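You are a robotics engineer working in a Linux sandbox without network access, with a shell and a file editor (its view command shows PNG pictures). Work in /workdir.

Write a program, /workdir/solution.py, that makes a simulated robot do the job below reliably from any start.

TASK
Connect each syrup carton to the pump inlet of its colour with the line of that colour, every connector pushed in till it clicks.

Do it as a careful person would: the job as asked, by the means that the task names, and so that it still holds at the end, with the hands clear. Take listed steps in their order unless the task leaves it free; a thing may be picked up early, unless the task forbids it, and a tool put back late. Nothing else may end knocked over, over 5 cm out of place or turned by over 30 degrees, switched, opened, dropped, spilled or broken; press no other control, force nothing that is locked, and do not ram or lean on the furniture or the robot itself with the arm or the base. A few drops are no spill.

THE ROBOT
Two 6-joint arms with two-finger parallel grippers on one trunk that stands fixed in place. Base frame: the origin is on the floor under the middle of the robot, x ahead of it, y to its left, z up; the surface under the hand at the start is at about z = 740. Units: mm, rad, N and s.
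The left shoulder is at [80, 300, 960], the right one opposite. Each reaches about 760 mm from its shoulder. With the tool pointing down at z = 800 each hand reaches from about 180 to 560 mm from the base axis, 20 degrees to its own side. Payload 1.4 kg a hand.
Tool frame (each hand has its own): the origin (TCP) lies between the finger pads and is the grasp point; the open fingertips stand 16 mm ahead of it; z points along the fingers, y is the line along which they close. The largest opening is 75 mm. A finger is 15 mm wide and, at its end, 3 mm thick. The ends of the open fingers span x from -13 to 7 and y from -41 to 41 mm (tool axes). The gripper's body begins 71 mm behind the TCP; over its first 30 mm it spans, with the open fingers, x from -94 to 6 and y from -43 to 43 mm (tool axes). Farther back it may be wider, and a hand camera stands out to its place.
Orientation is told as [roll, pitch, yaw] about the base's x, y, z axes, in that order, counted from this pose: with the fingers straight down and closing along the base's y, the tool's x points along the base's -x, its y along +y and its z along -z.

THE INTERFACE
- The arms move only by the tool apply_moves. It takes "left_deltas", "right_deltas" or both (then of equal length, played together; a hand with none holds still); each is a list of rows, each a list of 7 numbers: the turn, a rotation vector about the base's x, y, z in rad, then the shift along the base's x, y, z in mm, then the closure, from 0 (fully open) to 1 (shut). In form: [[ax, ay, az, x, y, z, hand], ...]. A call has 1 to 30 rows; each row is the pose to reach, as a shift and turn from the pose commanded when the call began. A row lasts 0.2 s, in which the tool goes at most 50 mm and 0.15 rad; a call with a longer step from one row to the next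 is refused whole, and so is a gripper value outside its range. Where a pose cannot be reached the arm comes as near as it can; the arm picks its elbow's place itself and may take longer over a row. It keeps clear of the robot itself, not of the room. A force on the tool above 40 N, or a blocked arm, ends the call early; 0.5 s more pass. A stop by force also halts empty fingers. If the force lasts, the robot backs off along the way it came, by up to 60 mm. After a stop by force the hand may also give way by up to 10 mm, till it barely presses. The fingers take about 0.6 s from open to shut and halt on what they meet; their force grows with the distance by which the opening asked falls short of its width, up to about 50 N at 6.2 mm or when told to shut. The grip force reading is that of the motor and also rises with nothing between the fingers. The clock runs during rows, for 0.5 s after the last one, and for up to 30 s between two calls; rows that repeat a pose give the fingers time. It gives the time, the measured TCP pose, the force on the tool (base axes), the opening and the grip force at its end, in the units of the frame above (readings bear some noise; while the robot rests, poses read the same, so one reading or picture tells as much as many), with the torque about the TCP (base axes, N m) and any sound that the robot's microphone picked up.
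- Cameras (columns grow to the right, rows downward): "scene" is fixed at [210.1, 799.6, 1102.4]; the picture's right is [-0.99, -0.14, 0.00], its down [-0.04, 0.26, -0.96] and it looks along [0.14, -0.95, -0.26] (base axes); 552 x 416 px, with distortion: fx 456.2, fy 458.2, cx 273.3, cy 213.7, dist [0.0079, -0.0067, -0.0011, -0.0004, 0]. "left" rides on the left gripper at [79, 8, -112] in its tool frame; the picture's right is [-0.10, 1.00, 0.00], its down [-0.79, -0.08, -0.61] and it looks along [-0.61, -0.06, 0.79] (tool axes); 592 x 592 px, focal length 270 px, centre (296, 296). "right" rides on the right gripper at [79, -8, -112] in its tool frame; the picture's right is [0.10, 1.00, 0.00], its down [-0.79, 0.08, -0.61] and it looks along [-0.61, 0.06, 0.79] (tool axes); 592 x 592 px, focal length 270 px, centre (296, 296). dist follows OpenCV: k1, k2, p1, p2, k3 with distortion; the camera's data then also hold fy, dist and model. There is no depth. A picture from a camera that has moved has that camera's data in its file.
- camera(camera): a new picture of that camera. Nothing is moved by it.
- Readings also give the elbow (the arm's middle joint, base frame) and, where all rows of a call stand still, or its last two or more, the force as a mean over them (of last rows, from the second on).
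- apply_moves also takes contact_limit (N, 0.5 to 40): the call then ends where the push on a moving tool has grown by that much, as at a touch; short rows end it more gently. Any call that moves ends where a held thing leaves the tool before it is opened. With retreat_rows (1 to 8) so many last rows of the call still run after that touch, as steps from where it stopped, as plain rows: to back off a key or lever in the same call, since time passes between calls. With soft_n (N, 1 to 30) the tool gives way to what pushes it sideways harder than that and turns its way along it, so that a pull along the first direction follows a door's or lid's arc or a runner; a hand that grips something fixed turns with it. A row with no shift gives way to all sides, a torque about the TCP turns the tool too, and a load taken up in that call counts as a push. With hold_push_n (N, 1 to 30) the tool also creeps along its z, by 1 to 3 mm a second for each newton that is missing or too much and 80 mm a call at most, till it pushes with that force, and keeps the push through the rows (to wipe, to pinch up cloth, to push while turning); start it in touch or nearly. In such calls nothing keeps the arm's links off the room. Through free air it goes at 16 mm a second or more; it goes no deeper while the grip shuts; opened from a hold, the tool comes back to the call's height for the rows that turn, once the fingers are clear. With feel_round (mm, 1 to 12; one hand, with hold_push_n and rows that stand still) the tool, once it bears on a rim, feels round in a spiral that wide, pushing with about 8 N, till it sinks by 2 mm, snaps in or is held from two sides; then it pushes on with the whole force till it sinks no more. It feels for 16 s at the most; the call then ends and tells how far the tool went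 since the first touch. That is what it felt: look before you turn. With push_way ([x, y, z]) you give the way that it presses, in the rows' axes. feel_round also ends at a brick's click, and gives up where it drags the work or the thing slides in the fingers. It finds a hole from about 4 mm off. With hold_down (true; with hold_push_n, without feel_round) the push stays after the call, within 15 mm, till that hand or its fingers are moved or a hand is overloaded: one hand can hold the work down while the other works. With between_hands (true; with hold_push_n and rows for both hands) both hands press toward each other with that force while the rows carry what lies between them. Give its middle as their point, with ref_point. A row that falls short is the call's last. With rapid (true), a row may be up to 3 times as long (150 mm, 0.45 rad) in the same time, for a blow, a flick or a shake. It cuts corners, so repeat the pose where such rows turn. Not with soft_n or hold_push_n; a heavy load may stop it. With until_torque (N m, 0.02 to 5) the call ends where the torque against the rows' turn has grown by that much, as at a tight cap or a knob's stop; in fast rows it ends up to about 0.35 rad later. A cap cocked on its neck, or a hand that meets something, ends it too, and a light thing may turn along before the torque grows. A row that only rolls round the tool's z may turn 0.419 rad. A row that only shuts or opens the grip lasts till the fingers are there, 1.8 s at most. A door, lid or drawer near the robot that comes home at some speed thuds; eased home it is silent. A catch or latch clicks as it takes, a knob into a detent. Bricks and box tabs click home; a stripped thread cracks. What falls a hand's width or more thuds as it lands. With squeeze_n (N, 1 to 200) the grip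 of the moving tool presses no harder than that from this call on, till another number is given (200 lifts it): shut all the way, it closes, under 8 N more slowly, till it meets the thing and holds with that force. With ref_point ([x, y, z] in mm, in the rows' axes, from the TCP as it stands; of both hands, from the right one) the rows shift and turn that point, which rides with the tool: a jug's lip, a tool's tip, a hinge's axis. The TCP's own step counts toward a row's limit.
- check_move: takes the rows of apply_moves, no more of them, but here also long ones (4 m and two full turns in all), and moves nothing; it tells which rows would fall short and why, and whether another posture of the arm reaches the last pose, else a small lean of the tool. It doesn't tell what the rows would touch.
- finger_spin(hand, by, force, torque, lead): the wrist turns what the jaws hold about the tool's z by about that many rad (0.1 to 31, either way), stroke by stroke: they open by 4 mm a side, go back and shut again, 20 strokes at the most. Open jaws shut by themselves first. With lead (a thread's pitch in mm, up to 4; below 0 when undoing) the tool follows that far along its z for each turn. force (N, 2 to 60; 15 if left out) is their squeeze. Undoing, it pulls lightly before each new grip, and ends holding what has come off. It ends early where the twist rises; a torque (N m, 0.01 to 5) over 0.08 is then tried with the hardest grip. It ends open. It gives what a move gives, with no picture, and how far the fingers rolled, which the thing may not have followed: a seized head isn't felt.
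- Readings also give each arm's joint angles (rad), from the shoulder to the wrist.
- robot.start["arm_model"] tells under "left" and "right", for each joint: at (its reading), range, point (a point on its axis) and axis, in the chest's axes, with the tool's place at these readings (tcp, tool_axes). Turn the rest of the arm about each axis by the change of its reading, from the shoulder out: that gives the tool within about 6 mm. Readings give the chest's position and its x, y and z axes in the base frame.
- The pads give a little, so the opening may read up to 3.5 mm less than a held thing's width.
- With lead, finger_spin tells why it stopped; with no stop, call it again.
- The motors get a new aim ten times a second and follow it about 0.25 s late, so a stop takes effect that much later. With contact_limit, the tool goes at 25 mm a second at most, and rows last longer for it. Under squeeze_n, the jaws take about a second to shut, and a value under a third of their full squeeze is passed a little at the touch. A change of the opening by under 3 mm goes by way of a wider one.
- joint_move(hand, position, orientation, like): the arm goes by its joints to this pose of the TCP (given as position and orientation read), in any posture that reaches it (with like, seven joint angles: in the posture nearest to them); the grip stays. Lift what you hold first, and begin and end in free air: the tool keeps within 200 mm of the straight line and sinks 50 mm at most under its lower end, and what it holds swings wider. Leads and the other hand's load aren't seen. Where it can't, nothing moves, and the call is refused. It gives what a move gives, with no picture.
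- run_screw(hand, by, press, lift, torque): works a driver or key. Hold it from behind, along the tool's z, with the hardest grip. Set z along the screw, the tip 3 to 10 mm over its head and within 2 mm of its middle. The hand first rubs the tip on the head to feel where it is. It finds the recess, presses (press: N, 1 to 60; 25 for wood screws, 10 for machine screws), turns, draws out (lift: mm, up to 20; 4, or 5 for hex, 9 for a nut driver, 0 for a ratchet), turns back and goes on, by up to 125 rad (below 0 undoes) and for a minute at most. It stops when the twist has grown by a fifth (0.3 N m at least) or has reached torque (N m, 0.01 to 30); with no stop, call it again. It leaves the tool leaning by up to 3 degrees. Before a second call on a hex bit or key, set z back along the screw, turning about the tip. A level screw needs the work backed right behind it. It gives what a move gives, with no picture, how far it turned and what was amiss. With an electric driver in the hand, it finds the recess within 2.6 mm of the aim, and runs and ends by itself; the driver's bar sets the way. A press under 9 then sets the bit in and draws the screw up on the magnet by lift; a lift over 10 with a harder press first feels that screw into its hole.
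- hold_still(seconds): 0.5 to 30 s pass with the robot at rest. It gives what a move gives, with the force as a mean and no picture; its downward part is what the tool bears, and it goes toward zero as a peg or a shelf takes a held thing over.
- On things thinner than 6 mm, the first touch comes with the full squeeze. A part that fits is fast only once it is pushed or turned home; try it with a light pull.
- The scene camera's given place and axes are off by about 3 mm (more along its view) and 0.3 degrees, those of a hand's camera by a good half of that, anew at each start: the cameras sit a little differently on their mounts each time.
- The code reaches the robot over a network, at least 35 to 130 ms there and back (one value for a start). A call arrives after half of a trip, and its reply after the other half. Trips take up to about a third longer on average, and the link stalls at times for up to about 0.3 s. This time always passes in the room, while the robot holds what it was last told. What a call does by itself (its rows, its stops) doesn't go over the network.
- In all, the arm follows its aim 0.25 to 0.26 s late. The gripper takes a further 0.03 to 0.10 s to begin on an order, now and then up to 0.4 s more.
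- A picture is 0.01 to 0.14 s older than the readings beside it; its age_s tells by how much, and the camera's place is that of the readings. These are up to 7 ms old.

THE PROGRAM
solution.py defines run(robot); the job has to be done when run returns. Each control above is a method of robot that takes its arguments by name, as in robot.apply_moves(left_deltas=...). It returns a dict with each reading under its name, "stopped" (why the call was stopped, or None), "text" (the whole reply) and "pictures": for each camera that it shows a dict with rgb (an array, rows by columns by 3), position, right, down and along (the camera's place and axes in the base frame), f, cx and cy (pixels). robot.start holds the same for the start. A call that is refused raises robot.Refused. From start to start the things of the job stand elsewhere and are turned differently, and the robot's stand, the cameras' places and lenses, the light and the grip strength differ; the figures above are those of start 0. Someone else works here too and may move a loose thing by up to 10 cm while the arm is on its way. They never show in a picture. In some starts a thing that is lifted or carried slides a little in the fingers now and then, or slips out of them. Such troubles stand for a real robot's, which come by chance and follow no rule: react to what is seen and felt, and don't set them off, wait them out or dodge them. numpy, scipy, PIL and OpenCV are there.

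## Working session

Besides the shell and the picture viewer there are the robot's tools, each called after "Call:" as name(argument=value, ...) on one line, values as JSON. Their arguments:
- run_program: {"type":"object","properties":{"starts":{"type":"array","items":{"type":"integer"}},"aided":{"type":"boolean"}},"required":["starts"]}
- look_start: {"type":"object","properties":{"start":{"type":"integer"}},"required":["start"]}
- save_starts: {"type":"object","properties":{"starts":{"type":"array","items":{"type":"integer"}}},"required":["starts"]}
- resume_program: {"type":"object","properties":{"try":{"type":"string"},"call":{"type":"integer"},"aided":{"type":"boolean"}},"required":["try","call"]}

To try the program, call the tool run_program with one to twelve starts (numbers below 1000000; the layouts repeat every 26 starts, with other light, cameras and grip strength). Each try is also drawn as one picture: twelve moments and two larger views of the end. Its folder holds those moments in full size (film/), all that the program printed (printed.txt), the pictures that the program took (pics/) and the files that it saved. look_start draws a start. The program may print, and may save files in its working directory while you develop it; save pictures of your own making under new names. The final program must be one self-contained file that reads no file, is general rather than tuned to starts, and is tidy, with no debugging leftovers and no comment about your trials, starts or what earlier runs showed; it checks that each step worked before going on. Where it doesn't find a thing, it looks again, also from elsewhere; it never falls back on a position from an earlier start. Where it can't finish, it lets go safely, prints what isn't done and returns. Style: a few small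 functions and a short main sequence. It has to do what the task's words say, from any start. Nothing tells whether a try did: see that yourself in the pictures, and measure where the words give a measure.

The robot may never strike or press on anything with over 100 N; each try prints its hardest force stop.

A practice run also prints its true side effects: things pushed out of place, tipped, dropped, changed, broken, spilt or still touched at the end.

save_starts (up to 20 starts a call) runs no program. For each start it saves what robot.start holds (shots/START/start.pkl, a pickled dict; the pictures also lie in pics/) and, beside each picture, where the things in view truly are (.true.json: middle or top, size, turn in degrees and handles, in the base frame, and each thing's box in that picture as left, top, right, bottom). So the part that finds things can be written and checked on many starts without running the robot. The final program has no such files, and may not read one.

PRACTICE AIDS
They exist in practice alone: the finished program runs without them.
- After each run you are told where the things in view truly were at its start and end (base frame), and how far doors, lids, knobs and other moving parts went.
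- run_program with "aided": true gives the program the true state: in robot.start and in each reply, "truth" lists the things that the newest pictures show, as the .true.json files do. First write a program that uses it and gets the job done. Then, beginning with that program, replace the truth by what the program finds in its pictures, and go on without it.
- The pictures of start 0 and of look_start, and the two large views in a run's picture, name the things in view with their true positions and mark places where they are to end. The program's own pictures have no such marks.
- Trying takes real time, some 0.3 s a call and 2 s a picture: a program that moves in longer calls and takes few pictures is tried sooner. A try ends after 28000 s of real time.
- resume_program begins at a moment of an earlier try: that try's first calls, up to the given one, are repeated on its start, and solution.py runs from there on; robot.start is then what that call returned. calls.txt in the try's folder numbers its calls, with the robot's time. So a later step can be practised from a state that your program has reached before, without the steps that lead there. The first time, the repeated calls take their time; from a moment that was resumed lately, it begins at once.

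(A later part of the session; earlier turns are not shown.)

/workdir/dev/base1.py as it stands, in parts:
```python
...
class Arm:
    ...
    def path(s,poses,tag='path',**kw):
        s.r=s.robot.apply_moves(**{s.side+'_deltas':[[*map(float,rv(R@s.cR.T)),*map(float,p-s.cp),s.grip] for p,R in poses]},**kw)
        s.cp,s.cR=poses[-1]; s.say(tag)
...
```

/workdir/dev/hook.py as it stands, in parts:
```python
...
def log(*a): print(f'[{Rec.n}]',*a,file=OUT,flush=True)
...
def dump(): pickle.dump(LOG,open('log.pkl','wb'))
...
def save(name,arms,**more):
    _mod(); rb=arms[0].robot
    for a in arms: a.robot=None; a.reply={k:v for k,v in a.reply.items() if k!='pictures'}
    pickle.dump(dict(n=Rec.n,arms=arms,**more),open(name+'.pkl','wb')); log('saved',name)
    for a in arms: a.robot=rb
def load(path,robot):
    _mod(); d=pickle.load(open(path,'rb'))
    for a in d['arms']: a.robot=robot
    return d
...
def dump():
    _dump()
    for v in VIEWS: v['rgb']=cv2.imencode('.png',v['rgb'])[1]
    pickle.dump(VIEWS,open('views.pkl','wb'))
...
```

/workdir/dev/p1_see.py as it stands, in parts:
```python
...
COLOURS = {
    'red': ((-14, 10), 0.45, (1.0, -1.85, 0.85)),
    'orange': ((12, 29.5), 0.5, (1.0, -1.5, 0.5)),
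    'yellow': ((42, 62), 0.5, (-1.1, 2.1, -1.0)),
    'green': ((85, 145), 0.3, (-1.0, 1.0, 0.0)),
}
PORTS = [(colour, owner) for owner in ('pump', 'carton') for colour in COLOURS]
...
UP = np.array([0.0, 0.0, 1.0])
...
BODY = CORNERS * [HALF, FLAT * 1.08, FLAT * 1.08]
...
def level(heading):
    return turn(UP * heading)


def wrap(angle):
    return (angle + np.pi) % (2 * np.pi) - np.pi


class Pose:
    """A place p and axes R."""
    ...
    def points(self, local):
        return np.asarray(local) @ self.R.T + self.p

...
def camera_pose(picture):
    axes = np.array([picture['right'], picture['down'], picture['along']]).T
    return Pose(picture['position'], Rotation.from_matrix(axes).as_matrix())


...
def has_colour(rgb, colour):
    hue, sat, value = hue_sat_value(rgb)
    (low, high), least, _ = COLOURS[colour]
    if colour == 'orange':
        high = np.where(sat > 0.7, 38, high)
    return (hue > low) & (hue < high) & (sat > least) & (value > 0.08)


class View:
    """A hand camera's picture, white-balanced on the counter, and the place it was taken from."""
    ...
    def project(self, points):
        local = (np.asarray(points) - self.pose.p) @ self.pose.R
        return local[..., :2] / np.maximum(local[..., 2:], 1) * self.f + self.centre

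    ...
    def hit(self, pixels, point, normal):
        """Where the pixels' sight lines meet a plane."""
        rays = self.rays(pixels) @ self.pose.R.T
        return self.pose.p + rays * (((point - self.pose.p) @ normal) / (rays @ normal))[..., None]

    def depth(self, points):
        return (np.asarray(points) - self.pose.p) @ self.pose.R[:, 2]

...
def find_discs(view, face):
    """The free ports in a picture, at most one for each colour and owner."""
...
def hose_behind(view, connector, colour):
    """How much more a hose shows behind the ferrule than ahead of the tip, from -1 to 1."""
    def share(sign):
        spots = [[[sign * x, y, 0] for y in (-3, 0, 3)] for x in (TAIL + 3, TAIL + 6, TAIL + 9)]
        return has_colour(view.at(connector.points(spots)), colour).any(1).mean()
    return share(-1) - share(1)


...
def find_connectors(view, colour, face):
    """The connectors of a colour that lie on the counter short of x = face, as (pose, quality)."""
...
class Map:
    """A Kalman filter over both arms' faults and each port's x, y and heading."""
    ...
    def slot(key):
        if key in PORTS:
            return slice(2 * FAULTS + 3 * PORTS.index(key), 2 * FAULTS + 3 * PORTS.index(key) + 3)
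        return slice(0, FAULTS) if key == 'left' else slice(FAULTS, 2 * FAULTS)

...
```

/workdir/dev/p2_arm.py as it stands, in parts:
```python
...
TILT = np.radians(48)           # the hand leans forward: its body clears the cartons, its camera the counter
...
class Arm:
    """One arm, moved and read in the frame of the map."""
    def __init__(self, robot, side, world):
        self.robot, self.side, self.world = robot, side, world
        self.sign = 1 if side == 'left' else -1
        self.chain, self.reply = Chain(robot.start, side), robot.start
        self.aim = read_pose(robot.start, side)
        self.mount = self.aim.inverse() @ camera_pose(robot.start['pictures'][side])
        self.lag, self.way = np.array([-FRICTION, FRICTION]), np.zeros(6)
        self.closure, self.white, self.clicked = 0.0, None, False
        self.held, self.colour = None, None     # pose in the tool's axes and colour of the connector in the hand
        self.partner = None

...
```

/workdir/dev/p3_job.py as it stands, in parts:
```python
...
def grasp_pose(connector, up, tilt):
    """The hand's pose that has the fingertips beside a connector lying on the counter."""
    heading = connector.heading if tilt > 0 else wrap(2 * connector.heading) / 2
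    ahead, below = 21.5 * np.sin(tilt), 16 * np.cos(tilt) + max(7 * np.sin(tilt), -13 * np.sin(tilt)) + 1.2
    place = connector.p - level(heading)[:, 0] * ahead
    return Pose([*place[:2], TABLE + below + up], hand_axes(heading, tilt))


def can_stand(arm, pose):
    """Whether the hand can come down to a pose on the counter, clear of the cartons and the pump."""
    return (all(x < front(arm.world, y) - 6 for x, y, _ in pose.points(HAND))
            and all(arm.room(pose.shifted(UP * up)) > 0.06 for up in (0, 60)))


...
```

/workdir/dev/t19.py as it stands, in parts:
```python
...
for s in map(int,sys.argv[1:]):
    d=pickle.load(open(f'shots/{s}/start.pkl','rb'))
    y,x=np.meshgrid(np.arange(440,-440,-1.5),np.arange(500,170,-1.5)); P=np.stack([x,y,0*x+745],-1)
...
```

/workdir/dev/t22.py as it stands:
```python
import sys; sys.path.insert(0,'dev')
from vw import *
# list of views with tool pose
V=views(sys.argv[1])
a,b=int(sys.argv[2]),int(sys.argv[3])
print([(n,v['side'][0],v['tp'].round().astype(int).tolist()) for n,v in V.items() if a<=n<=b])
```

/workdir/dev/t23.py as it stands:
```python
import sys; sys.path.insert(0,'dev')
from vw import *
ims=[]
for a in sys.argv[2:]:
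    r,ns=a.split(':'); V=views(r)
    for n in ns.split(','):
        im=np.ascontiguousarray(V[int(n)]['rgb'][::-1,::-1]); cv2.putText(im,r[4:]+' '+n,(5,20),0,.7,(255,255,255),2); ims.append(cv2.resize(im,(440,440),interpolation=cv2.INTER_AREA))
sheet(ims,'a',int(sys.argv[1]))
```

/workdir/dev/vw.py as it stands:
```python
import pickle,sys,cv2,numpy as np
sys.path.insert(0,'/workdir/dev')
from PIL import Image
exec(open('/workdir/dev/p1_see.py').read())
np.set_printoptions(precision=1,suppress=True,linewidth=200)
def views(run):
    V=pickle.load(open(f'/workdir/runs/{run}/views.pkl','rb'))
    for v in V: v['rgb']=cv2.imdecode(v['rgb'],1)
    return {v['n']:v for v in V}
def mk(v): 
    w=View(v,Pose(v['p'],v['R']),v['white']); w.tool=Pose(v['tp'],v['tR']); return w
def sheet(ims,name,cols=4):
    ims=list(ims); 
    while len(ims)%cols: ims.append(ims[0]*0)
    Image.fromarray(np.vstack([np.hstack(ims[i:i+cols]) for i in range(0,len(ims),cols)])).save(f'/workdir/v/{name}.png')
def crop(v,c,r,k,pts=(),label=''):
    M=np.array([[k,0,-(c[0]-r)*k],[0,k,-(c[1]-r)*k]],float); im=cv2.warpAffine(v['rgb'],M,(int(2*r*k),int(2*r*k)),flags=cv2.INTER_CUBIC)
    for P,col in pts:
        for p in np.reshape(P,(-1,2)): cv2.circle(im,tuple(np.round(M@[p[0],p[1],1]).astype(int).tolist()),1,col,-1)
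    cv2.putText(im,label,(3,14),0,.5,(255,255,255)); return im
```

```bash
cd /workdir; python3 dev/t13.py 021 > /tmp/t13.txt; python3 - <<'E'
import re,numpy as np
rows=[]
for l in open('/tmp/t13.txt'):
    if l.startswith('runs'): run=l.strip()[9:]; continue
    m=re.search(r's\(([-\d.]+),([-\d.]+),([-\d.]+)\|([-\d.]+),([-\d.]+),([-\d.]+)\)',l)
    a=re.findall(r'a\(([-\d.]+),([-\d.]+),([-\d.]+)\|',l)
    if not m or not a: continue
    side=1 if l.split()[1] in('red','gre') else -1
    rows.append((run,l.split()[0],l.split()[1]+l.split()[2],float(m[1]),side*float(m[2]),float(m[3]),side*float(a[-1][1]),float(a[-1][2]),len(a),l.split()[-1],re.findall(r'\d\dB?\(([-\d]+)\|',l)))
P=np.array([r[3:9] for r in rows if r[9]=='P']); print(len(P),'hit: x, y out, z, end y, end z, n'); print(np.percentile(P,[0,10,50,90,100],axis=0).round(1))
for r in rows:
    if r[9]!='P' and abs(r[5])<6.5 and not (r[0].endswith('start2') and int(r[1][1:-1])>500): print(r)
from collections import Counter
print(Counter(len(r[10]) for r in rows if r[9]=='P'), Counter(r[10][0] for r in rows if r[9]=='P'))
E
```

```text
61 hit: x, y out, z, end y, end z, n
[[-66.   -2.   -0.5  -2.3  -1.    1. ]
 [-59.   -1.    1.   -1.   -0.5   1. ]
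 [ -7.    0.2   2.    0.    0.    2. ]
 [ -2.    1.7   3.9   1.    1.    2. ]
 [  3.    3.    7.8   1.9   2.9   3. ]]
('start10', '[536]', 'yelp', -6.0, 7.3, 2.6, 9.9, 5.1, 1, 'M', ['-1', '-1', '-1', '-1'])
('start10', '[556]', 'yelp', -5.0, 6.5, 5.2, 5.0, 1.7, 3, 'M', ['4', '6', '6', '6'])
('start12', '[403]', 'redp', -5.0, 0.0, -0.5, -0.5, 3.0, 1, 'M', ['-0', '-0'])
('start15', '[197]', 'orac', -8.0, 1.0, 4.9, -0.5, 3.5, 1, 'M', ['-0', '-0'])
('start15', '[225]', 'orac', -8.0, -1.0, 5.9, -2.0, 2.5, 1, 'M', ['-0', '-0'])
('start15', '[323]', 'orac', -8.0, 0.9, 3.3, 0.9, 3.3, 1, 'M', ['-0', '-0'])
('start15', '[338]', 'orac', -7.0, 1.5, 5.3, 1.5, 4.3, 1, 'M', ['-0', '-0'])
('start15', '[353]', 'orac', -9.0, -2.5, 4.3, -1.5, 3.3, 1, 'M', ['-0', '-0'])
('start15', '[386]', 'orac', -9.0, 2.5, 3.3, 2.5, 1.3, 1, 'M', ['-0', '-0'])
('start15', '[462]', 'orap', -6.0, -1.8, 5.4, -0.8, 2.9, 1, 'M', ['-0', '-0'])
('start15', '[478]', 'orap', -8.0, -4.8, 2.9, -4.8, 1.5, 1, 'M', ['-0', '-0'])
('start19', '[452]', 'grep', -64.0, -0.1, -4.1, 0.9, -4.1, 1, 'M', ['-47', '-44', '-42', '-41'])
('start2', '[210]', 'orac', -10.0, -0.0, 4.9, 3.0, -3.0, 2, 'M', ['0', '-1'])
('start2', '[229]', 'orac', -10.0, 2.0, 3.5, 1.0, 1.5, 1, 'M', ['-0', '-0'])
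('start2', '[438]', 'yelp', -7.0, 1.5, -0.5, -0.5, 3.0, 1, 'M', ['-0', '0'])
('start2', '[1006', 'grep', -68.0, 5.0, 2.8, 3.0, 5.3, 1, 'M', ['-53', '-53', '-53', '-53'])
('start20', '[382]', 'grep', -4.0, 0.0, 1.0, -1.5, 3.5, 1, 'M', ['-0', '-0'])
Counter({2: 44, 3: 16, 4: 1}) Counter({'7': 21, '6': 14, '8': 8, '-45': 4, '12': 3, '-46': 2, '3': 2, '1': 2, '4': 1, '-44': 1, '-0': 1, '9': 1, '13': 1})
```

```bash
cd /workdir; awk -F'[][]' '$2>=940' runs/021_start2/dev.txt | grep -vE "settle|carry|found" | cut -c1-170 | tail -32; grep -l "pop" runs/021_*/dev.txt; python3 dev/t23.py 4 021_start2:281,285,$(python3 - <<'E'
import sys; sys.path.insert(0,'dev')
from vw import *
V=list(views('021_start2')); print(','.join(map(str,[n for n in V if 294<n<312][:2]+V[-4:])))
E
)
```

```text
[997] MISS ('green', 'pump') [([398.0, 97.0, 750.0], -154.0, 86), ([455.0, 63.0, 800.0], -181.0, 94)]
[998]   push -3 [-14.2   1.   -2.9] [ 2.   4.1 -1. ] [ 1.8 -0.7 -0.5]
[999]   push -3 [-44.2  12.1 -27.3] [ 3.5  6.6 -1.5] [ 5.  -3.3 -2.9]
[1000]   push -3 [-66.4  18.2 -41.8] [ 2.   4.9 -1.4] [ 5.1 -2.9 -0.8]
[1003]   held [0. 0. 0. 0. 0. 0.] 0.7 ['grep']
[1006]   hole [0.  0.7 0. ] [476.5  66.8 790. ] -0.0
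[1011]   at face [0.2 2.7 2.9]
[1012]   push 19 [8.3 2.3 9.6] [-0.7 -2.   0.8] [-12.1   5.    0.7]
[1013]   push 27 [ 8.8  2.1 11.2] [-0.7 -1.2  1.6] [-16.2   6.7  -0.8]
[1014]   >> apply_moves stopped in row 9 (left hand): the force on the tool passed its limit at 40 N (the readings are from after the stop); the commanded pose is now the
[1014]   push 30 [ 9.1  1.5 12.7] [-0.7 -1.   2.1] [-0.3 -2.7  0.5]
[1015]   >> apply_moves stopped in row 9 (left hand): the arm was blocked; the commanded pose is now the measured one []
[1015]   push 33 [ 8.5  1.9 12.9] [ 0.8 -0.8 -0.1] [-0.5 -1.2 -0.6]
[1016]   push 0 [ 7.3  0.8 12.3] [ 0.7 -0.6 -0.2] [-1.1  1.3 -2.2]
[1016] MISS ('green', 'pump') [([395.0, 110.0, 750.0], -148.0, 87), ([455.0, 66.0, 801.0], -180.0, 95)]
[1017]   push -3 [-13.2   2.7  -3. ] [ 2.2  3.5 -1.4] [ 4.8 -2.1 -1.4]
[1018]   push -3 [-42.3   9.9 -25.2] [ 3.4  6.  -2. ] [ 4.5 -2.4 -1.5]
[1019]   push -3 [-66.1  16.2 -42.6] [ 2.8  4.9 -1.9] [ 4.1 -1.3 -1.1]
[1020] SETBACK the green connector did not go into the pump
[1027] fetch ('green', 'pump') left 0.84 True [-90.9 122.9 748. ] 25
[1029]   prefit [ 1.8  1.1 -0.6] 2 0.69
[1034]   shut [ 4.6  2.4  0.7  0.7 -1.4  0.4] t=1538 p=[377.8 100.7 757.8] F=[-0.8  0.2  6.8] op=16.4
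[1037]   held [-0.   0.1 -1.4  0.  -2.5  0. ] 0.47 ['grec']
[1040]   hole [0.  0.5 0.5] [476.6  66.6 790. ] -0.0
[1043]   at face [2.7 1.  1.2]
[1044]   at face [ 5.3  0.1 -0.7]
[1045]   at face [ 6.6 -0.1 -0.9]
[1046]   push 19 [12.3  0.9  1. ] [ 0.1 -0.3 -0.2] [-4.7 -1.   0.3]
[1047]   >> apply_moves None ['heard: snap']
[1047]   push 27 [18.6  1.3  1.2] [ 0.4 -0.8 -0.1] [-12.    3.9   0.1]
[1048]   push 0 [16.5 -0.2  0.2] [ 0.5 -0.4 -0.4] [-3.9  2.7 -2.3]
[1050] PLUGGED ('green', 'pump') True 1562.9 [([468.0, 64.0, 790.0], -180.0, 90), ([446.0, 33.0, 788.0], -208.0, 81)]
runs/021_start12/dev.txt
runs/021_start2/dev.txtTraceback (most recent call last):
  File "/workdir/dev/t23.py", line 7, in <module>
    im=np.ascontiguousarray(V[int(n)]['rgb'][::-1,::-1]); cv2.putText(im,r[4:]+' '+n,(5,20),0,.7,(255,255,255),2); ims.append(cv2.resize(im,(440,440),interpolation=cv2.INTER_AREA))
                            ~^^^^^^^^
KeyError: 281
```

View /workdir/v/a.png

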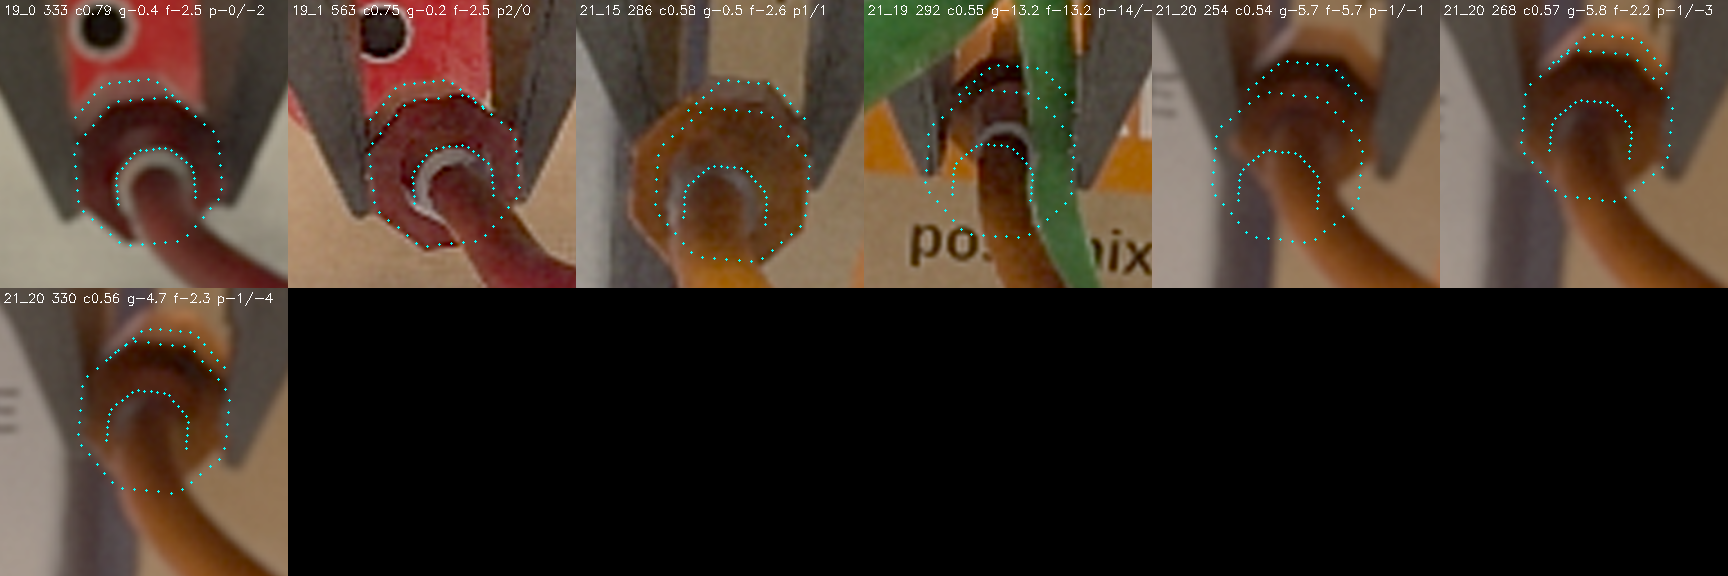

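```bash
cd /workdir; awk -F'[][]' '$2>=279 && $2<=296' runs/021_start2/dev.txt | grep -vE "settle" | cut -c1-150; grep -n "pop" runs/021_start2/dev.txt | cut -c1-200; python3 dev/t22.py 021_start2 279 312;  python3 dev/t22.py 021_start2 467 476
```

```text
[279] PLUGGED ('orange', 'pump') True 411.6 [([469.0, -203.0, 789.0], -1.0, 92), ([468.0, -104.0, 790.0], -1.0, 90)]
[282]   found green [([425.0, 164.0], -34, 0.79)]
[282] fetch ('green', 'pump') left 0.84 True [-52.5 182.  748.6] -34
[284]   prefit [-0.2 -1.5 -0.9] -2 0.43
[291]   shut [ 5.8 -1.8  5.3 -0.3 -1.9 -0. ] t=429 p=[417.  171.6 762.4] F=[0.  0.5 6.7] op=15.4
[293]    carry [-17.9   7.9 -19.8] [376.7 186.7 840. ]
[294] SETBACK the green line is caught
215:[335]   >> apply_moves stopped in row 5 (left hand): the force on the tool passed its limit at 40 N (the readings are from after the stop); the commanded pose is now the measured one ['heard: pop'
[(282, 'l', [345, 77, 884]), (284, 'l', [409, 171, 818]), (301, 'l', [349, 193, 891]), (303, 'l', [358, 228, 890]), (305, 'l', [363, 211, 815])]
[(468, 'r', [353, -259, 915]), (470, 'r', [344, -20, 908]), (473, 'l', [347, 221, 909]), (475, 'l', [343, 231, 888])]
```

```bash
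cd /workdir; python3 dev/t22.py 021_start2 176 203;  python3 dev/t22.py 021_start2 720 740; python3 dev/t23.py 4 021_start2:282,284,301,305,470,473,475,$(python3 - <<'E'
import sys; sys.path.insert(0,'dev')
from vw import *
V=list(views('021_start2')); print([n for n in V if 176<n<203][-1])
E
)
```

```text
[(176, 'l', [366, -136, 816]), (187, 'l', [396, 120, 843]), (190, 'l', [406, 164, 783])]
[(728, 'l', [406, 114, 840]), (731, 'l', [416, 64, 794])]
```

View /workdir/v/a.png

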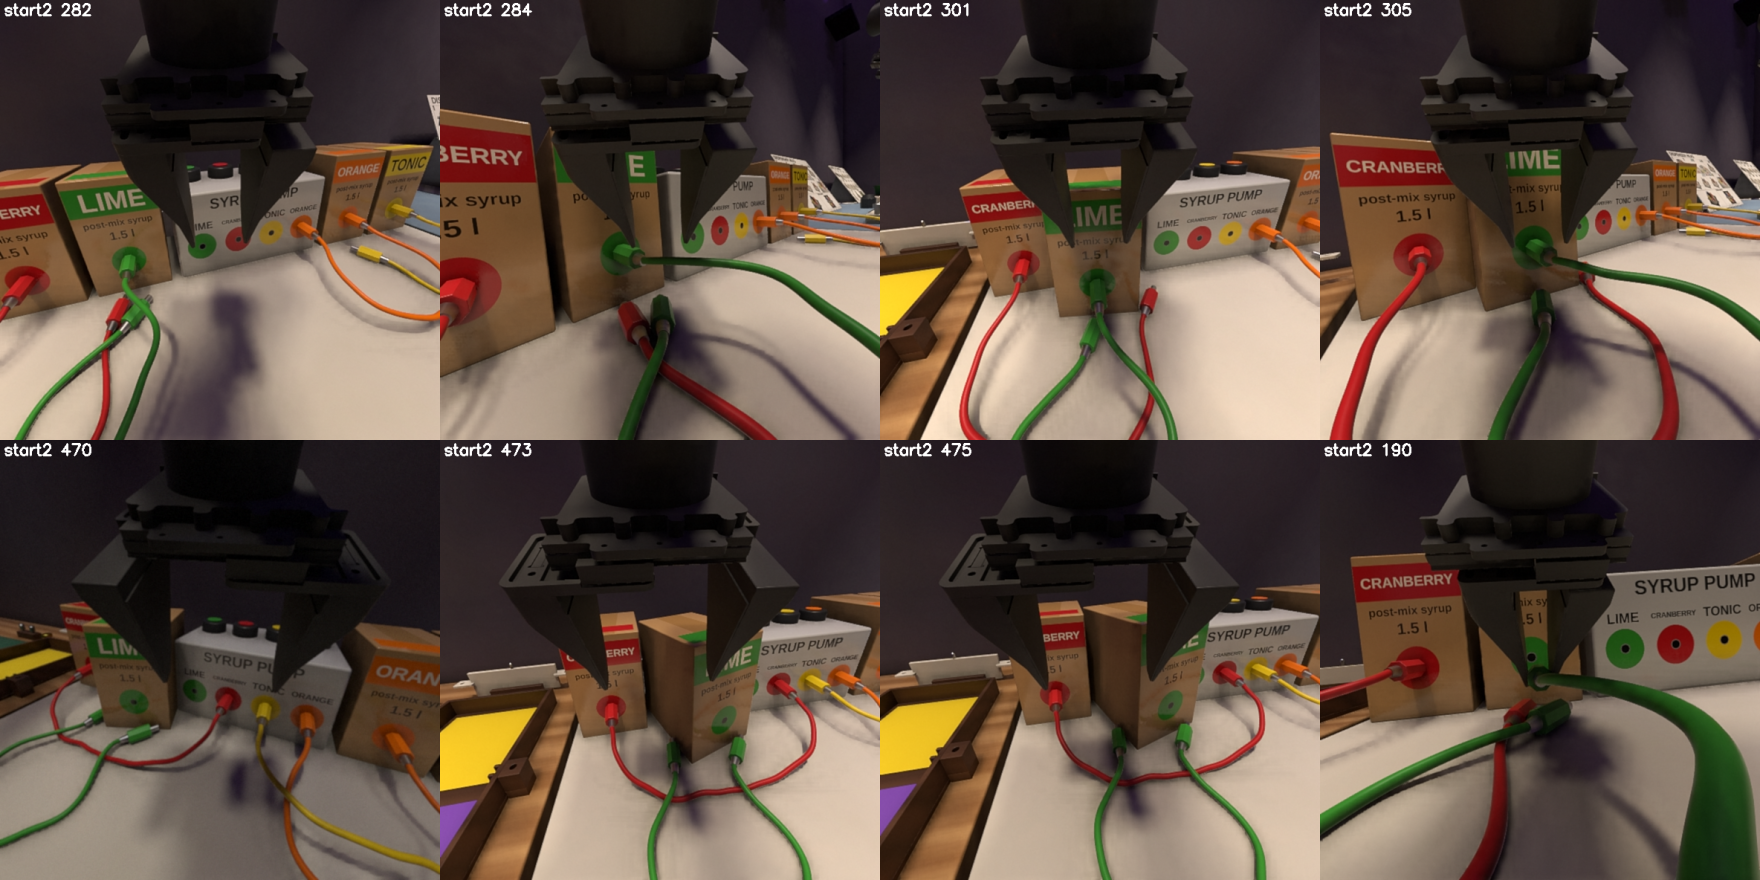

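```bash
cd /workdir; awk -F'[][]' '$2>=150 && $2<=190' runs/021_start2/dev.txt | grep -vE "settle" | cut -c1-170; python3 dev/t22.py 021_start2 150 180; for d in runs/021_*; do echo $d $(grep -E "PLUGGED \('(green|orange)', 'carton'" $d/dev.txt | sed -E 's/.*True [0-9.]+ //; s/\.0//g' | head -2) ; done | cut -c1-230
```

```text
[150]   prefit [ 0.2 -0.1  0. ] 1 0.91
[155]   shut [-1.1 -0.4 -2.5 -0.1 -0.  -0.3] t=219 p=[431.8 171.7 754.6] F=[ 0.4 -1.7  3.3] op=15.4
[161] saved s1
[163]   found orange [([360.0, 66.0], 23, 0.95), ([390.0, -9.0], 24, 1.0)]
[163] fetch ('orange', 'carton') right 0.84 True [-87.1  10.  748.4] 24
[166]   prefit [ 2.4  0.8 -1. ] 1 0.86
[170]   shut [-0.7  0.3 -1.1  0.3  0.   0.2] t=242 p=[377.3 -15.1 756. ] F=[-3.1 -1.6  5. ] op=15.4
[172] hang t=250 p=[ 411.  -295.4 1129. ] F=[3.8 3.3 4.9] op=15.4
[174]   found green [([340.0, -153.0], -85, 0.84), ([373.0, -151.0], -40, 0.91)]
[174] fetch ('green', 'carton') left 0.84 True [-104.6 -132.2  748.2] -40
[176]   prefit [-0.4  1.9 -0.2] -1 0.59
[181]   shut [ 0.9 -0.5  0.2 -0.2 -0.2  0.3] t=262 p=[ 361.3 -141.   757.3] F=[-2.2  6.3  4.9] op=15.6
[183]    carry [ -1.7   2.8 -11.4] [ 360.6 -139.5  840. ]
[184]    carry [-0.5 -2.4  2.2] [371.  -50.1 832.4]
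[185]    carry [-0.5  0.3 -0.7] [383.   36.5 836.2]
[186]    carry [ 0.7 -2.4  4.1] [395.1 123.1 840. ]
[187]   held [-0.   0.2  1.   0.   2.5 -0. ] 0.61 ['orap', 'grec']
[190]   hole [-0.  -0.2  0. ] [475.9 167.8 790. ] -0.2
[(150, 'l', [433, 171, 816]), (163, 'l', [343, 65, 891]), (166, 'r', [367, -18, 812]), (174, 'l', [348, -87, 897]), (176, 'l', [366, -136, 816])]
runs/021_start1 [([519, 154, 790], 2, 90), ([441, -8, 748], -42, 90)] [([519, -203, 790], 0, 91), ([455, -71, 749], 30, 90)]
runs/021_start10 [([405, 86, 749], -121, 90), ([518, -99, 790], -182, 91)] [([518, 257, 790], 0, 90), ([456, 131, 748], -27, 90)]
runs/021_start12 [([519, 153, 790], -1, 90), ([442, 6, 748], -39, 90)] [([451, -71, 749], -148, 90), ([518, -203, 790], -181, 91)]
runs/021_start15 [([519, 149, 790], 0, 91), ([440, 4, 749], -36, 90)] [([519, -203, 790], 0, 89), ([457, -70, 749], 32, 90)]
runs/021_start19 [([468, -291, 790], 0, 90), ([402, -159, 749], 30, 90)] [([368, -215, 755], -246, 82), ([469, 62, 789], -178, 92)]
runs/021_start2 [([469, 163, 790], -181, 90), ([431, 159, 749], -216, 90)] [([469, -203, 789], -1, 92), ([409, -79, 748], 25, 90)]
runs/021_start20 [([519, 104, 790], 0, 91), ([433, -55, 748], -44, 90)] [([519, -251, 789], -2, 92), ([468, -127, 748], 23, 90)]
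runs/021_start7 [([519, 163, 789], 0, 91), ([413, -1, 748], -52, 90)] [([520, -203, 790], 0, 90), ([453, -77, 749], 27, 90)]
```

```bash
cd /workdir; cat > dev/t28.py <<'E'
exec(open('/workdir/dev/vw.py').read())
import glob,re
for d in sorted(glob.glob('runs/021_*')):
    txt=open(d+'/dev.txt').read(); P={}
    for n,c,o in re.findall(r"\[(\d+)\] PLUGGED \('(\w+)', '(\w+)'\)",txt): P.setdefault((c,o),int(n))
    out=[];N=0
    for n,v in views(d[5:]).items():
        if n>620: break
        w=mk(v); N+=1
        for k in find_discs(w,v['face']):
            if n>P.get(k['key'],1e9): out.append((n,k['key'][0][:3]+k['key'][1][0],len(k['rim']),round(k['place'][2]),round(k['offset'],1)))
    print(d,N,out[:12],flush=True)
E
time python3 dev/t28.py
```

```text
runs/021_start1 138 []
runs/021_start10 108 []
runs/021_start12 160 [(384, 'grec', 48, 790, np.float64(0.6)), (399, 'grec', 48, 791, np.float64(0.0)), (403, 'grec', 48, 791, np.float64(0.7)), (417, 'grec', 48, 791, np.float64(0.4)), (420, 'grec', 48, 790, np.float64(0.4)), (431, 'grec', 48, 791, np.float64(1.0)), (435, 'grec', 48, 791, np.float64(0.7)), (440, 'grec', 48, 791, np.float64(0.7)), (452, 'grec', 48, 790, np.float64(0.8)), (455, 'grec', 48, 791, np.float64(1.3)), (459, 'grec', 48, 791, np.float64(0.5)), (464, 'grec', 48, 791, np.float64(0.7))]
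runs/021_start15 92 []
runs/021_start19 124 []
runs/021_start2 92 [(494, 'grec', 48, 780, np.float64(1.1)), (496, 'grec', 48, 788, np.float64(1.2)), (508, 'grec', 48, 790, np.float64(1.3)), (526, 'grec', 48, 790, np.float64(1.0)), (540, 'grec', 48, 791, np.float64(2.0)), (544, 'grec', 48, 790, np.float64(0.8)), (561, 'grec', 48, 790, np.float64(0.7)), (577, 'grec', 48, 790, np.float64(0.9)), (596, 'grec', 48, 791, np.float64(0.8)), (598, 'grec', 45, 793, np.float64(0.7)), (609, 'grec', 45, 790, np.float64(0.8))]
runs/021_start20 99 []
runs/021_start7 85 []
real	0m39.196s
user	0m37.999s
sys	0m2.013s
```

```bash
cd /workdir; ls shots | sort -n | tr '\n' ' '; cat > dev/t29.py <<'E'
import sys; sys.path.insert(0,'dev')
from vw import *
ims=[]
for s in range(26):
    d=pickle.load(open(f'shots/{s}/start.pkl','rb'))
    best={}
    for side in ('left','right'):
        p=d['pictures'][side]; v=View(p,camera_pose(p)); 
        P=v.hit(np.stack(np.meshgrid(np.arange(592),np.arange(592)),-1),UP*745,UP); ok=(P[...,0]<440)&(P[...,0]>120)&(abs(P[...,1])<420)&(v.depth(P)>0)
        M={c:(has_colour(v.image,c)&ok).astype(np.uint8) for c in COLOURS}
        for a,b in (('red','orange'),('orange','green'),('green','yellow')):
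            k=np.ones((5,5)); X=cv2.dilate(cv2.morphologyEx(M[a],2,np.ones((2,2))),k)&cv2.dilate(cv2.morphologyEx(M[b],2,np.ones((2,2))),k)
            if X.sum()>25 and a=='orange':
                r,c=np.nonzero(X); cen=np.array([np.median(c),np.median(r)]); dd=v.depth(P[int(cen[1]),int(cen[0])])
                if a not in best or dd<best[a][0]: best[a]=(dd,crop(p,cen,50,2.8,label='')[::-1,::-1].copy())
    for a,(dd,im) in best.items():
        cv2.putText(im,str(s),(3,14),0,.5,(255,255,255)); ims.append(im)
sheet(ims,'a',6); print(len(ims))
E
python3 dev/t29.py
```

```text
0 1 2 3 4 5 6 7 8 9 10 11 12 13 14 15 16 17 18 19 20 21 22 23 24 25 10
```

View /workdir/v/a.png

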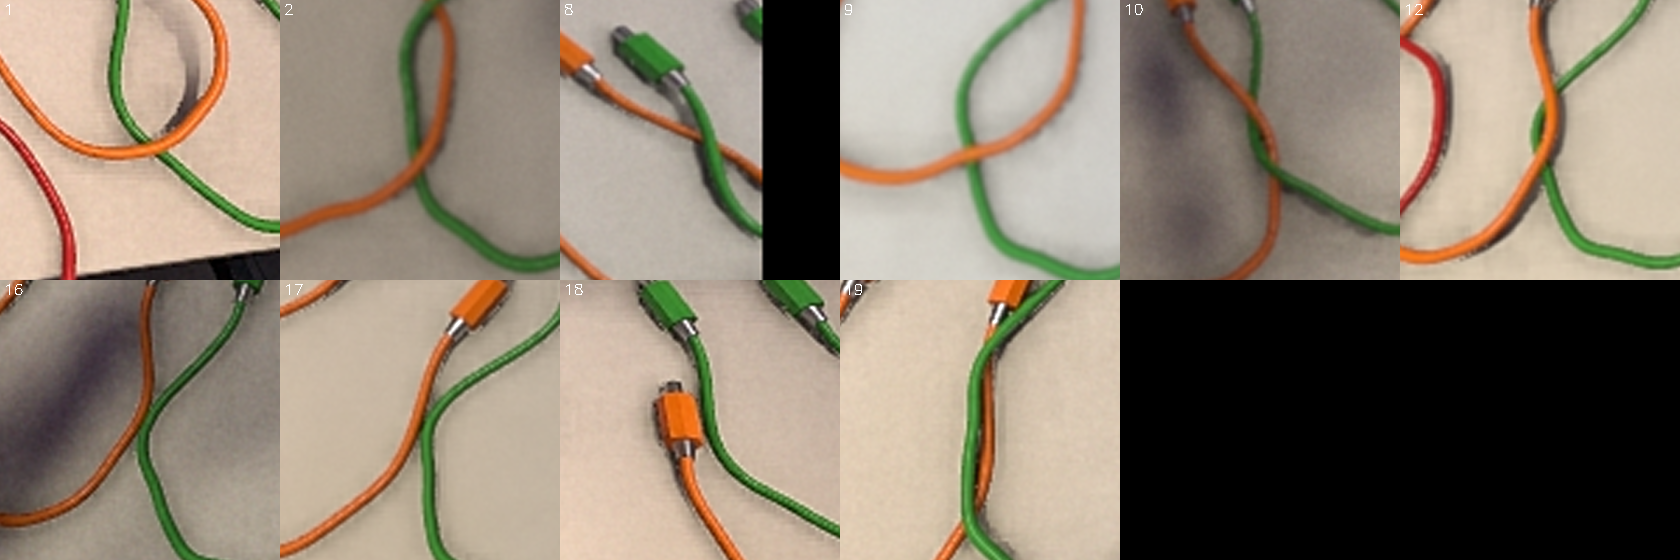

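```bash
cd /workdir; python3 - <<'E'
import pickle,numpy as np
L=pickle.load(open('runs/021_start19/log.pkl','rb'))
import re
txt=open('runs/021_start19/dev.txt').read().split('\n')
for l in txt:
    if re.search(r'saved s1|hang|landed|SETBACK|fetch \(.(gre|ora)',l) and int(l[1:l.index(']')])<470: print(l[:150])
last=None
for n in range(170,300):
    T={}
    for t in L[n][3].get('truth') or []:
        if t['name'] in('green connector','orange connector'): T.setdefault(t['name'][0],[]).append(tuple(int(round(x/10)) for x in t['centre']))
    if T!=last and n<215 and len(T)==2: print(n,T)
    last=T
E
python3 -c "
from PIL import Image
a=Image.open('/workdir/runs/021_start19/film/07_372s.png'); print(a.size); a.save('/workdir/v/a.png')"
```

```text
[54] landed [([387.0, -476.0, 852.0], 0.0, 90), ([386.0, -371.0, 750.0], 20.0, 84)]
[132] landed [([389.0, 245.0, 849.0], 0.0, 90), ([401.0, 140.0, 750.0], -16.0, 83)]
[198] saved s1
[201] fetch ('orange', 'carton') right 0.84 True [-124.1   18.3  748.4] -4
[209] hang t=329 p=[ 404.3 -385.1 1123.2] F=[-4.9  3.4 -8.1] op=15.4
[226] SETBACK no loose green connector was found
[243] SETBACK no loose green connector was found
[260] SETBACK no loose green connector was found
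[277] SETBACK no loose green connector was found
[280] landed [([396.0, -287.0, 853.0], 2.0, 103), ([425.0, -168.0, 750.0], 20.0, 85)]
[295] SETBACK the orange port of the carton was not seen
[302] fetch ('orange', 'carton') right 0.84 True [ -59.  -163.   748.4] -2
[311] hang t=458 p=[ 408.1 -386.4 1124.1] F=[-4.7  3.  -7.9] op=15.4
[316] SETBACK a connector is out of reach
[321] SETBACK a connector is out of reach
[326] SETBACK a connector is out of reach
[330] SETBACK a connector is out of reach
[333] landed [([385.0, -291.0, 849.0], 0.0, 89), ([371.0, -179.0, 750.0], 25.0, 84)]
[348] fetch ('orange', 'pump') right 0.84 True [-80.9 -39.6 748.3] 30
[372] fetch ('green', 'carton') right 0.84 True [ -94.1 -143.4  748. ] 27
[391] SETBACK the green line holds the hand back
[404] fetch ('green', 'carton') left 0.84 True [-90.9 161.  748.2] 38
[431] fetch ('green', 'pump') right 0.84 True [-109.2  -96.3  748.1] -68
[433] SETBACK the green connector is not where it was seen
[435] fetch ('green', 'pump') right 0.84 True [-109.7  -93.7  748.8] -66
170 {'g': [(42, -16, 75), (38, -23, 75)], 'o': [(36, -10, 75), (37, -2, 75)]}
207 {'g': [(42, -14, 75), (39, -24, 75)], 'o': [(38, -10, 76), (37, -2, 75)]}
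208 {'g': [(39, -14, 77), (38, -21, 75)], 'o': [(37, -11, 83), (37, -2, 75)]}
209 {'g': [(45, -41, 105), (35, -42, 89)], 'o': [(44, -38, 112), (33, -35, 78)]}
210 {'g': [(45, -41, 105), (36, -40, 89)], 'o': [(44, -38, 112), (36, -32, 80)]}
211 {'g': [(45, -41, 105), (36, -40, 89)], 'o': [(44, -38, 112), (36, -32, 79)]}
212 {'g': [(45, -41, 105), (36, -40, 89)], 'o': [(44, -38, 112), (36, -33, 79)]}
213 {'g': [(45, -41, 105), (36, -41, 89)], 'o': [(44, -38, 112), (35, -33, 79)]}
(640, 400)
```

View /workdir/v/a.png

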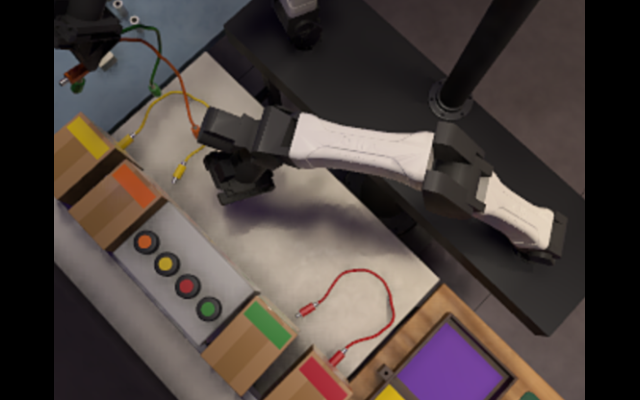

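```bash
cd /workdir; ls shots/0 shots/0/pics; cat > dev/t30.py <<'E'
import sys,json,glob,re,pickle
src=''.join(open(f'/workdir/dev/{f}.py').read() for f in ('p1_see','p2_arm','p3_job'))
exec(src)
def log(*a): pass
class R: pass
for s in range(26):
    r=R(); r.start=pickle.load(open(f'shots/{s}/start.pkl','rb')); T={}
    for f in glob.glob(f'shots/{s}/pics/*.true.json'):
        j=json.load(open(f)); 
        for t in (j if isinstance(j,list) else j.get('things',[])): T[(t['name'],tuple(t['centre']))]=t
    C=[t['centre'] for t in T.values() if 'carton' in t['name']]; mid=np.mean(C,0)[1]; face=482 if np.mean(C,0)[0]<565 else 532
    w=Map()
    for k,y in zip(PORTS,(28,-84,-28,84,295,-183,-295,183)): w.mean[w.slot(k)]=face,mid+y,0; w.sightings[k]=1
    arms=[Arm(r,x,w) for x in ('left','right')]; out=[]
    for c,arm in (('green',arms[0]),('orange',arms[1])):
        E=sorted([t for t in T.values() if t['name']==c+' connector'],key=lambda t:-arm.sign*t['centre'][1])
        t=E[0]; h=wrap(2*np.radians(t['yaw']-90))/2; p=Pose(t['centre'],level(h))
        ok=[round(tl,2) for tl in (TILT,.5,.25,0,-.3) if can_stand(arm,grasp_pose(p,0,tl))]
        out.append((c[0],int(p.p[0]-face),int(p.p[1]-mid),round(np.degrees(h)),float(ok[0]) if ok else None))
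    print(s,face,round(mid),out)
E
python3 dev/t30.py
```

```text
shots/0:
pics
start.pkl

shots/0/pics:
000_left.json
000_left.png
000_left.true.json
000_right.json
000_right.png
000_right.true.json
000_scene.json
000_scene.png
000_scene.true.json
0 482 79 [('g', -61, -165, -28, 0.84), ('o', -117, -43, -4, 0.84)]
1 532 78 [('g', -104, -90, -5, 0.84), ('o', -49, -32, 32, 0.84)]
2 482 78 [('g', -72, -190, -15, 0.84), ('o', -85, -87, 24, 0.84)]
3 532 -20 [('g', -82, 7, 14, 0.84), ('o', -120, 71, -10, 0.84)]
numpy/_core/fromnumeric.py:3860: RuntimeWarning: Mean of empty slice.
  return _methods._mean(a, axis=axis, dtype=dtype,
numpy/_core/_methods.py:144: RuntimeWarning: invalid value encountered in scalar divide
  ret = ret.dtype.type(ret / rcount)
Traceback (most recent call last):
  File "/workdir/dev/t30.py", line 11, in <module>
    C=[t['centre'] for t in T.values() if 'carton' in t['name']]; mid=np.mean(C,0)[1]; face=482 if np.mean(C,0)[0]<565 else 532
                                                                      ~~~~~~~~~~~~^^^
IndexError: invalid index to scalar variable.
```

```bash
cd /workdir; python3 - <<'E'
s=open('dev/t30.py').read()
s=s.replace("C=[t['centre'] for t in T.values() if 'carton' in t['name']]; mid=np.mean(C,0)[1]; face=482 if np.mean(C,0)[0]<565 else 532",
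"""OFF={'cran':295,'lime':183,'oran':-183,'toni':-295}; C=[np.array(t['centre'])-[0,OFF[t['name'][:4]],0] for t in T.values() if 'carton' in t['name']]
    if not C: print(s,'no carton'); C=[[602,np.mean([t['centre'][1] for t in T.values() if 'connector' in t['name']]),0]]
    mid=np.mean(C,0)[1]; face=482 if np.max(C,0)[0]<565 else 532""")
open('dev/t30.py','w').write(s)
E
python3 dev/t30.py
```

```text
0 482 -19 [('g', -61, -67, -28, 0.84), ('o', -117, 55, -4, 0.84)]
1 532 -20 [('g', -104, 8, -5, 0.84), ('o', -49, 66, 32, 0.84)]
2 482 -20 [('g', -72, -92, -15, 0.84), ('o', -85, 11, 24, 0.84)]
3 532 -20 [('g', -82, 7, 14, 0.84), ('o', -120, 71, -10, 0.84)]
4 no carton
4 532 -36 [('g', -102, -51, -13, 0.84), ('o', -96, 64, 10, 0.84)]
5 532 -20 [('g', -72, -89, -13, 0.84), ('o', -73, 21, 9, 0.84)]
6 no carton
6 532 15 [('g', -129, -30, -12, 0.84), ('o', -100, 72, -21, 0.84)]
7 532 -20 [('g', -125, -51, 14, 0.84), ('o', -69, 44, -14, 0.84)]
8 532 30 [('g', -101, -11, 4, 0.84), ('o', -88, 38, 18, 0.84)]
9 482 -66 [('g', -65, -75, -17, 0.84), ('o', -32, -3, 22, 0.84)]
10 532 83 [('g', -82, 4, 15, 0.84), ('o', -90, 41, 11, 0.84)]
11 532 -68 [('g', -142, -10, 19, 0.84), ('o', -82, 75, 15, 0.84)]
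12 532 -20 [('g', -71, -4, -13, 0.84), ('o', -83, 65, 3, 0.84)]
13 532 72 [('g', -77, -22, 12, 0.84), ('o', -108, 60, -6, 0.84)]
14 482 34 [('g', -133, -55, 16, 0.84), ('o', -95, 52, 20, 0.84)]
15 532 -22 [('g', -81, -59, 23, 0.84), ('o', -89, 82, 7, 0.84)]
16 532 -21 [('g', -87, 9, 2, 0.84), ('o', -85, 67, 1, 0.84)]
17 532 -70 [('g', -62, -43, -16, 0.84), ('o', -90, 12, -19, 0.84)]
18 532 -70 [('g', -43, -31, 0, 0.84), ('o', -124, 13, -25, 0.84)]
19 482 -115 [('g', -65, -40, -28, 0.84), ('o', -123, 13, -4, 0.84)]
20 532 -71 [('g', -98, -131, -1, None), ('o', -38, -11, 27, 0.84)]
21 532 -66 [('g', -83, -96, -27, 0.84), ('o', -66, 12, -25, 0.84)]
22 no carton
22 532 32 [('g', -108, -47, 9, 0.84), ('o', -91, 47, 23, 0.84)]
23 532 -23 [('g', -153, -1, 10, 0.84), ('o', -72, 26, -16, 0.84)]
24 482 -121 [('g', -115, -6, -12, 0.84), ('o', -60, 91, 2, 0.84)]
25 532 -70 [('g', -143, -4, 24, 0.84), ('o', -89, 72, -26, 0.84)]
```

```bash
cd /workdir; awk -F'[][]' '$2>=46 && $2<=72' runs/021_start7/dev.txt | grep -E "found|fetch|prefit|outer" | cut -c1-170;  grep -E "found" runs/021_start15/dev.txt | head -3; cat > dev/t31.py <<'E'
exec(open('/workdir/dev/vw.py').read())
import glob,re
S=[]
for d in sorted(glob.glob('runs/021_*')+glob.glob('runs/019_*')):
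    txt=open(d+'/dev.txt').read(); V=views(d[5:])
    for n,c in re.findall(r"\[(\d+)\]   found (\w+)",txt):
        v=V[int(n)]
        if int(n)<600: S.append((d[5:],c,v))
print(len(S))
for r,c,v in S: v['rgb']=cv2.imencode('.png',v['rgb'])[1]
pickle.dump(S,open('dev/findset.pkl','wb'))
E
python3 dev/t31.py; python3 - <<'E'
import pickle
S=pickle.load(open('/workdir/dev/findset.pkl','rb')); print([t for t in S[0][2]['truth'] if 'connector' in t['name']][:2])
E
```

```text
[47]   found yellow [([420.0, -259.0], 15, 0.87)]
[50]   found red [([331.0, 167.0], -24, 0.64), ([365.0, 246.0], 157, 0.86)]
[52]   found red [([332.0, 166.0], -24, 0.87)]
[52] outer ('red', 'carton') [(array([-188.6,  185.5]), -24), (array([-155.1,  265.2]), 157)]
[52] fetch ('red', 'carton') left 0.0 False [-155.1  265.2  748.2] 157
[54]   prefit [-1.4  0.6 -0.2] 0 0.57
[67]   found red [([347.0, 207.0], -83, 0.62), ([439.0, 245.0], -76, 0.97)]
[69]   found red [([348.0, 206.0], -82, 0.97), ([440.0, 245.0], -77, 1.0)]
[69] fetch ('red', 'carton') left 0.84 True [-81.  264.8 748.3] -76
[71]   prefit [ 0.4 -3.  -1.4] 1 0.91
[30]   found yellow [([340.0, -212.0], -162, 0.7), ([366.0, -292.0], 17, 0.74)]
[58]   found yellow [([460.0, -221.0], 10, 0.94)]
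[74]   found yellow [([471.0, -199.0], 21, 0.89)]
526
[{'name': 'red connector', 'centre': [432.0, 268.0, 748.0], 'size': [17.0, 17.0, 53.0], 'yaw': 54.0, 'tilt': 90, 'foot_top_z': [740.0, 757.0]}, {'name': 'red connector', 'centre': [382.0, 200.0, 748.0], 'size': [17.0, 17.0, 53.0], 'yaw': 54.0, 'tilt': 90, 'foot_top_z': [740.0, 757.0]}]
```

```bash
cd /workdir; cat > dev/t32.py <<'E'
exec(open('/workdir/dev/vw.py').read())
S=pickle.load(open('dev/findset.pkl','rb')); ims=[]; N=0; false=0; miss=0; errs=[]
part=int(sys.argv[1]); out=[]
for r,c,v in S[part::2]:
    v['rgb']=cv2.imdecode(v['rgb'],1); w=mk(v)
    F=find_connectors(w,c,v['face'])
    out.append([(p.p,p.R,q,hose_behind(w,p,c)) for p,q in F])
pickle.dump(out,open(f'/tmp/f{part}.pkl','wb'))
E
(python3 dev/t32.py 0 & python3 dev/t32.py 1; wait); cat > dev/t33.py <<'E'
exec(open('/workdir/dev/vw.py').read())
S=pickle.load(open('dev/findset.pkl','rb')); O=[None]*len(S); O[0::2]=pickle.load(open('/tmp/f0.pkl','rb')); O[1::2]=pickle.load(open('/tmp/f1.pkl','rb'))
ims=[];N=0;hb=[];bad=0
for (r,c,v),F in zip(S,O):
    T=[t for t in v['truth'] if t['name']==c+' connector']
    for p,R,q,h in F:
        P=Pose(p,R); N+=1
        if p[0]>v['face']-12: continue
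        t=min(T,key=lambda t:np.linalg.norm(t['centre']-p)) if T else None
        d=np.linalg.norm(t['centre']-p) if T else 99; dh=np.degrees(wrap(2*(P.heading-np.radians(t['yaw']-90)))/2) if T else 0
        hb.append(h)
        if (abs(P.heading)>1.9 or d>28 or abs(dh)>15) and q>.55:
            bad+=1; u=dict(v); u['rgb']=cv2.imdecode(v['rgb'],1); w=mk(u)
            im=crop(u,w.project(p),45,2.4,[(w.project(P.points(BODY)),(0,255,255)),(w.project(P.points([[-30,0,0],[-33,0,0],[-36,0,0]])),(255,0,255))])[::-1,::-1].copy()
            cv2.putText(im,f"{r[1:3]}_{r[9:]} {v['n']} h{np.degrees(P.heading):.0f} q{q:.2f}",(3,14),0,.42,(255,255,255));cv2.putText(im,f"d{d:.0f} dh{dh:.0f} hb{h:.1f} z{t['centre'][2] if T else 0:.0f}",(3,30),0,.42,(255,255,255)); ims.append(im)
print(N,bad,np.histogram(hb,[-.1,.1,.5,.8,1.1])[0]); sheet(ims[:40],'a',8)
E
python3 dev/t33.py
```

```text
426 13 [ 35  11  13 363]
```

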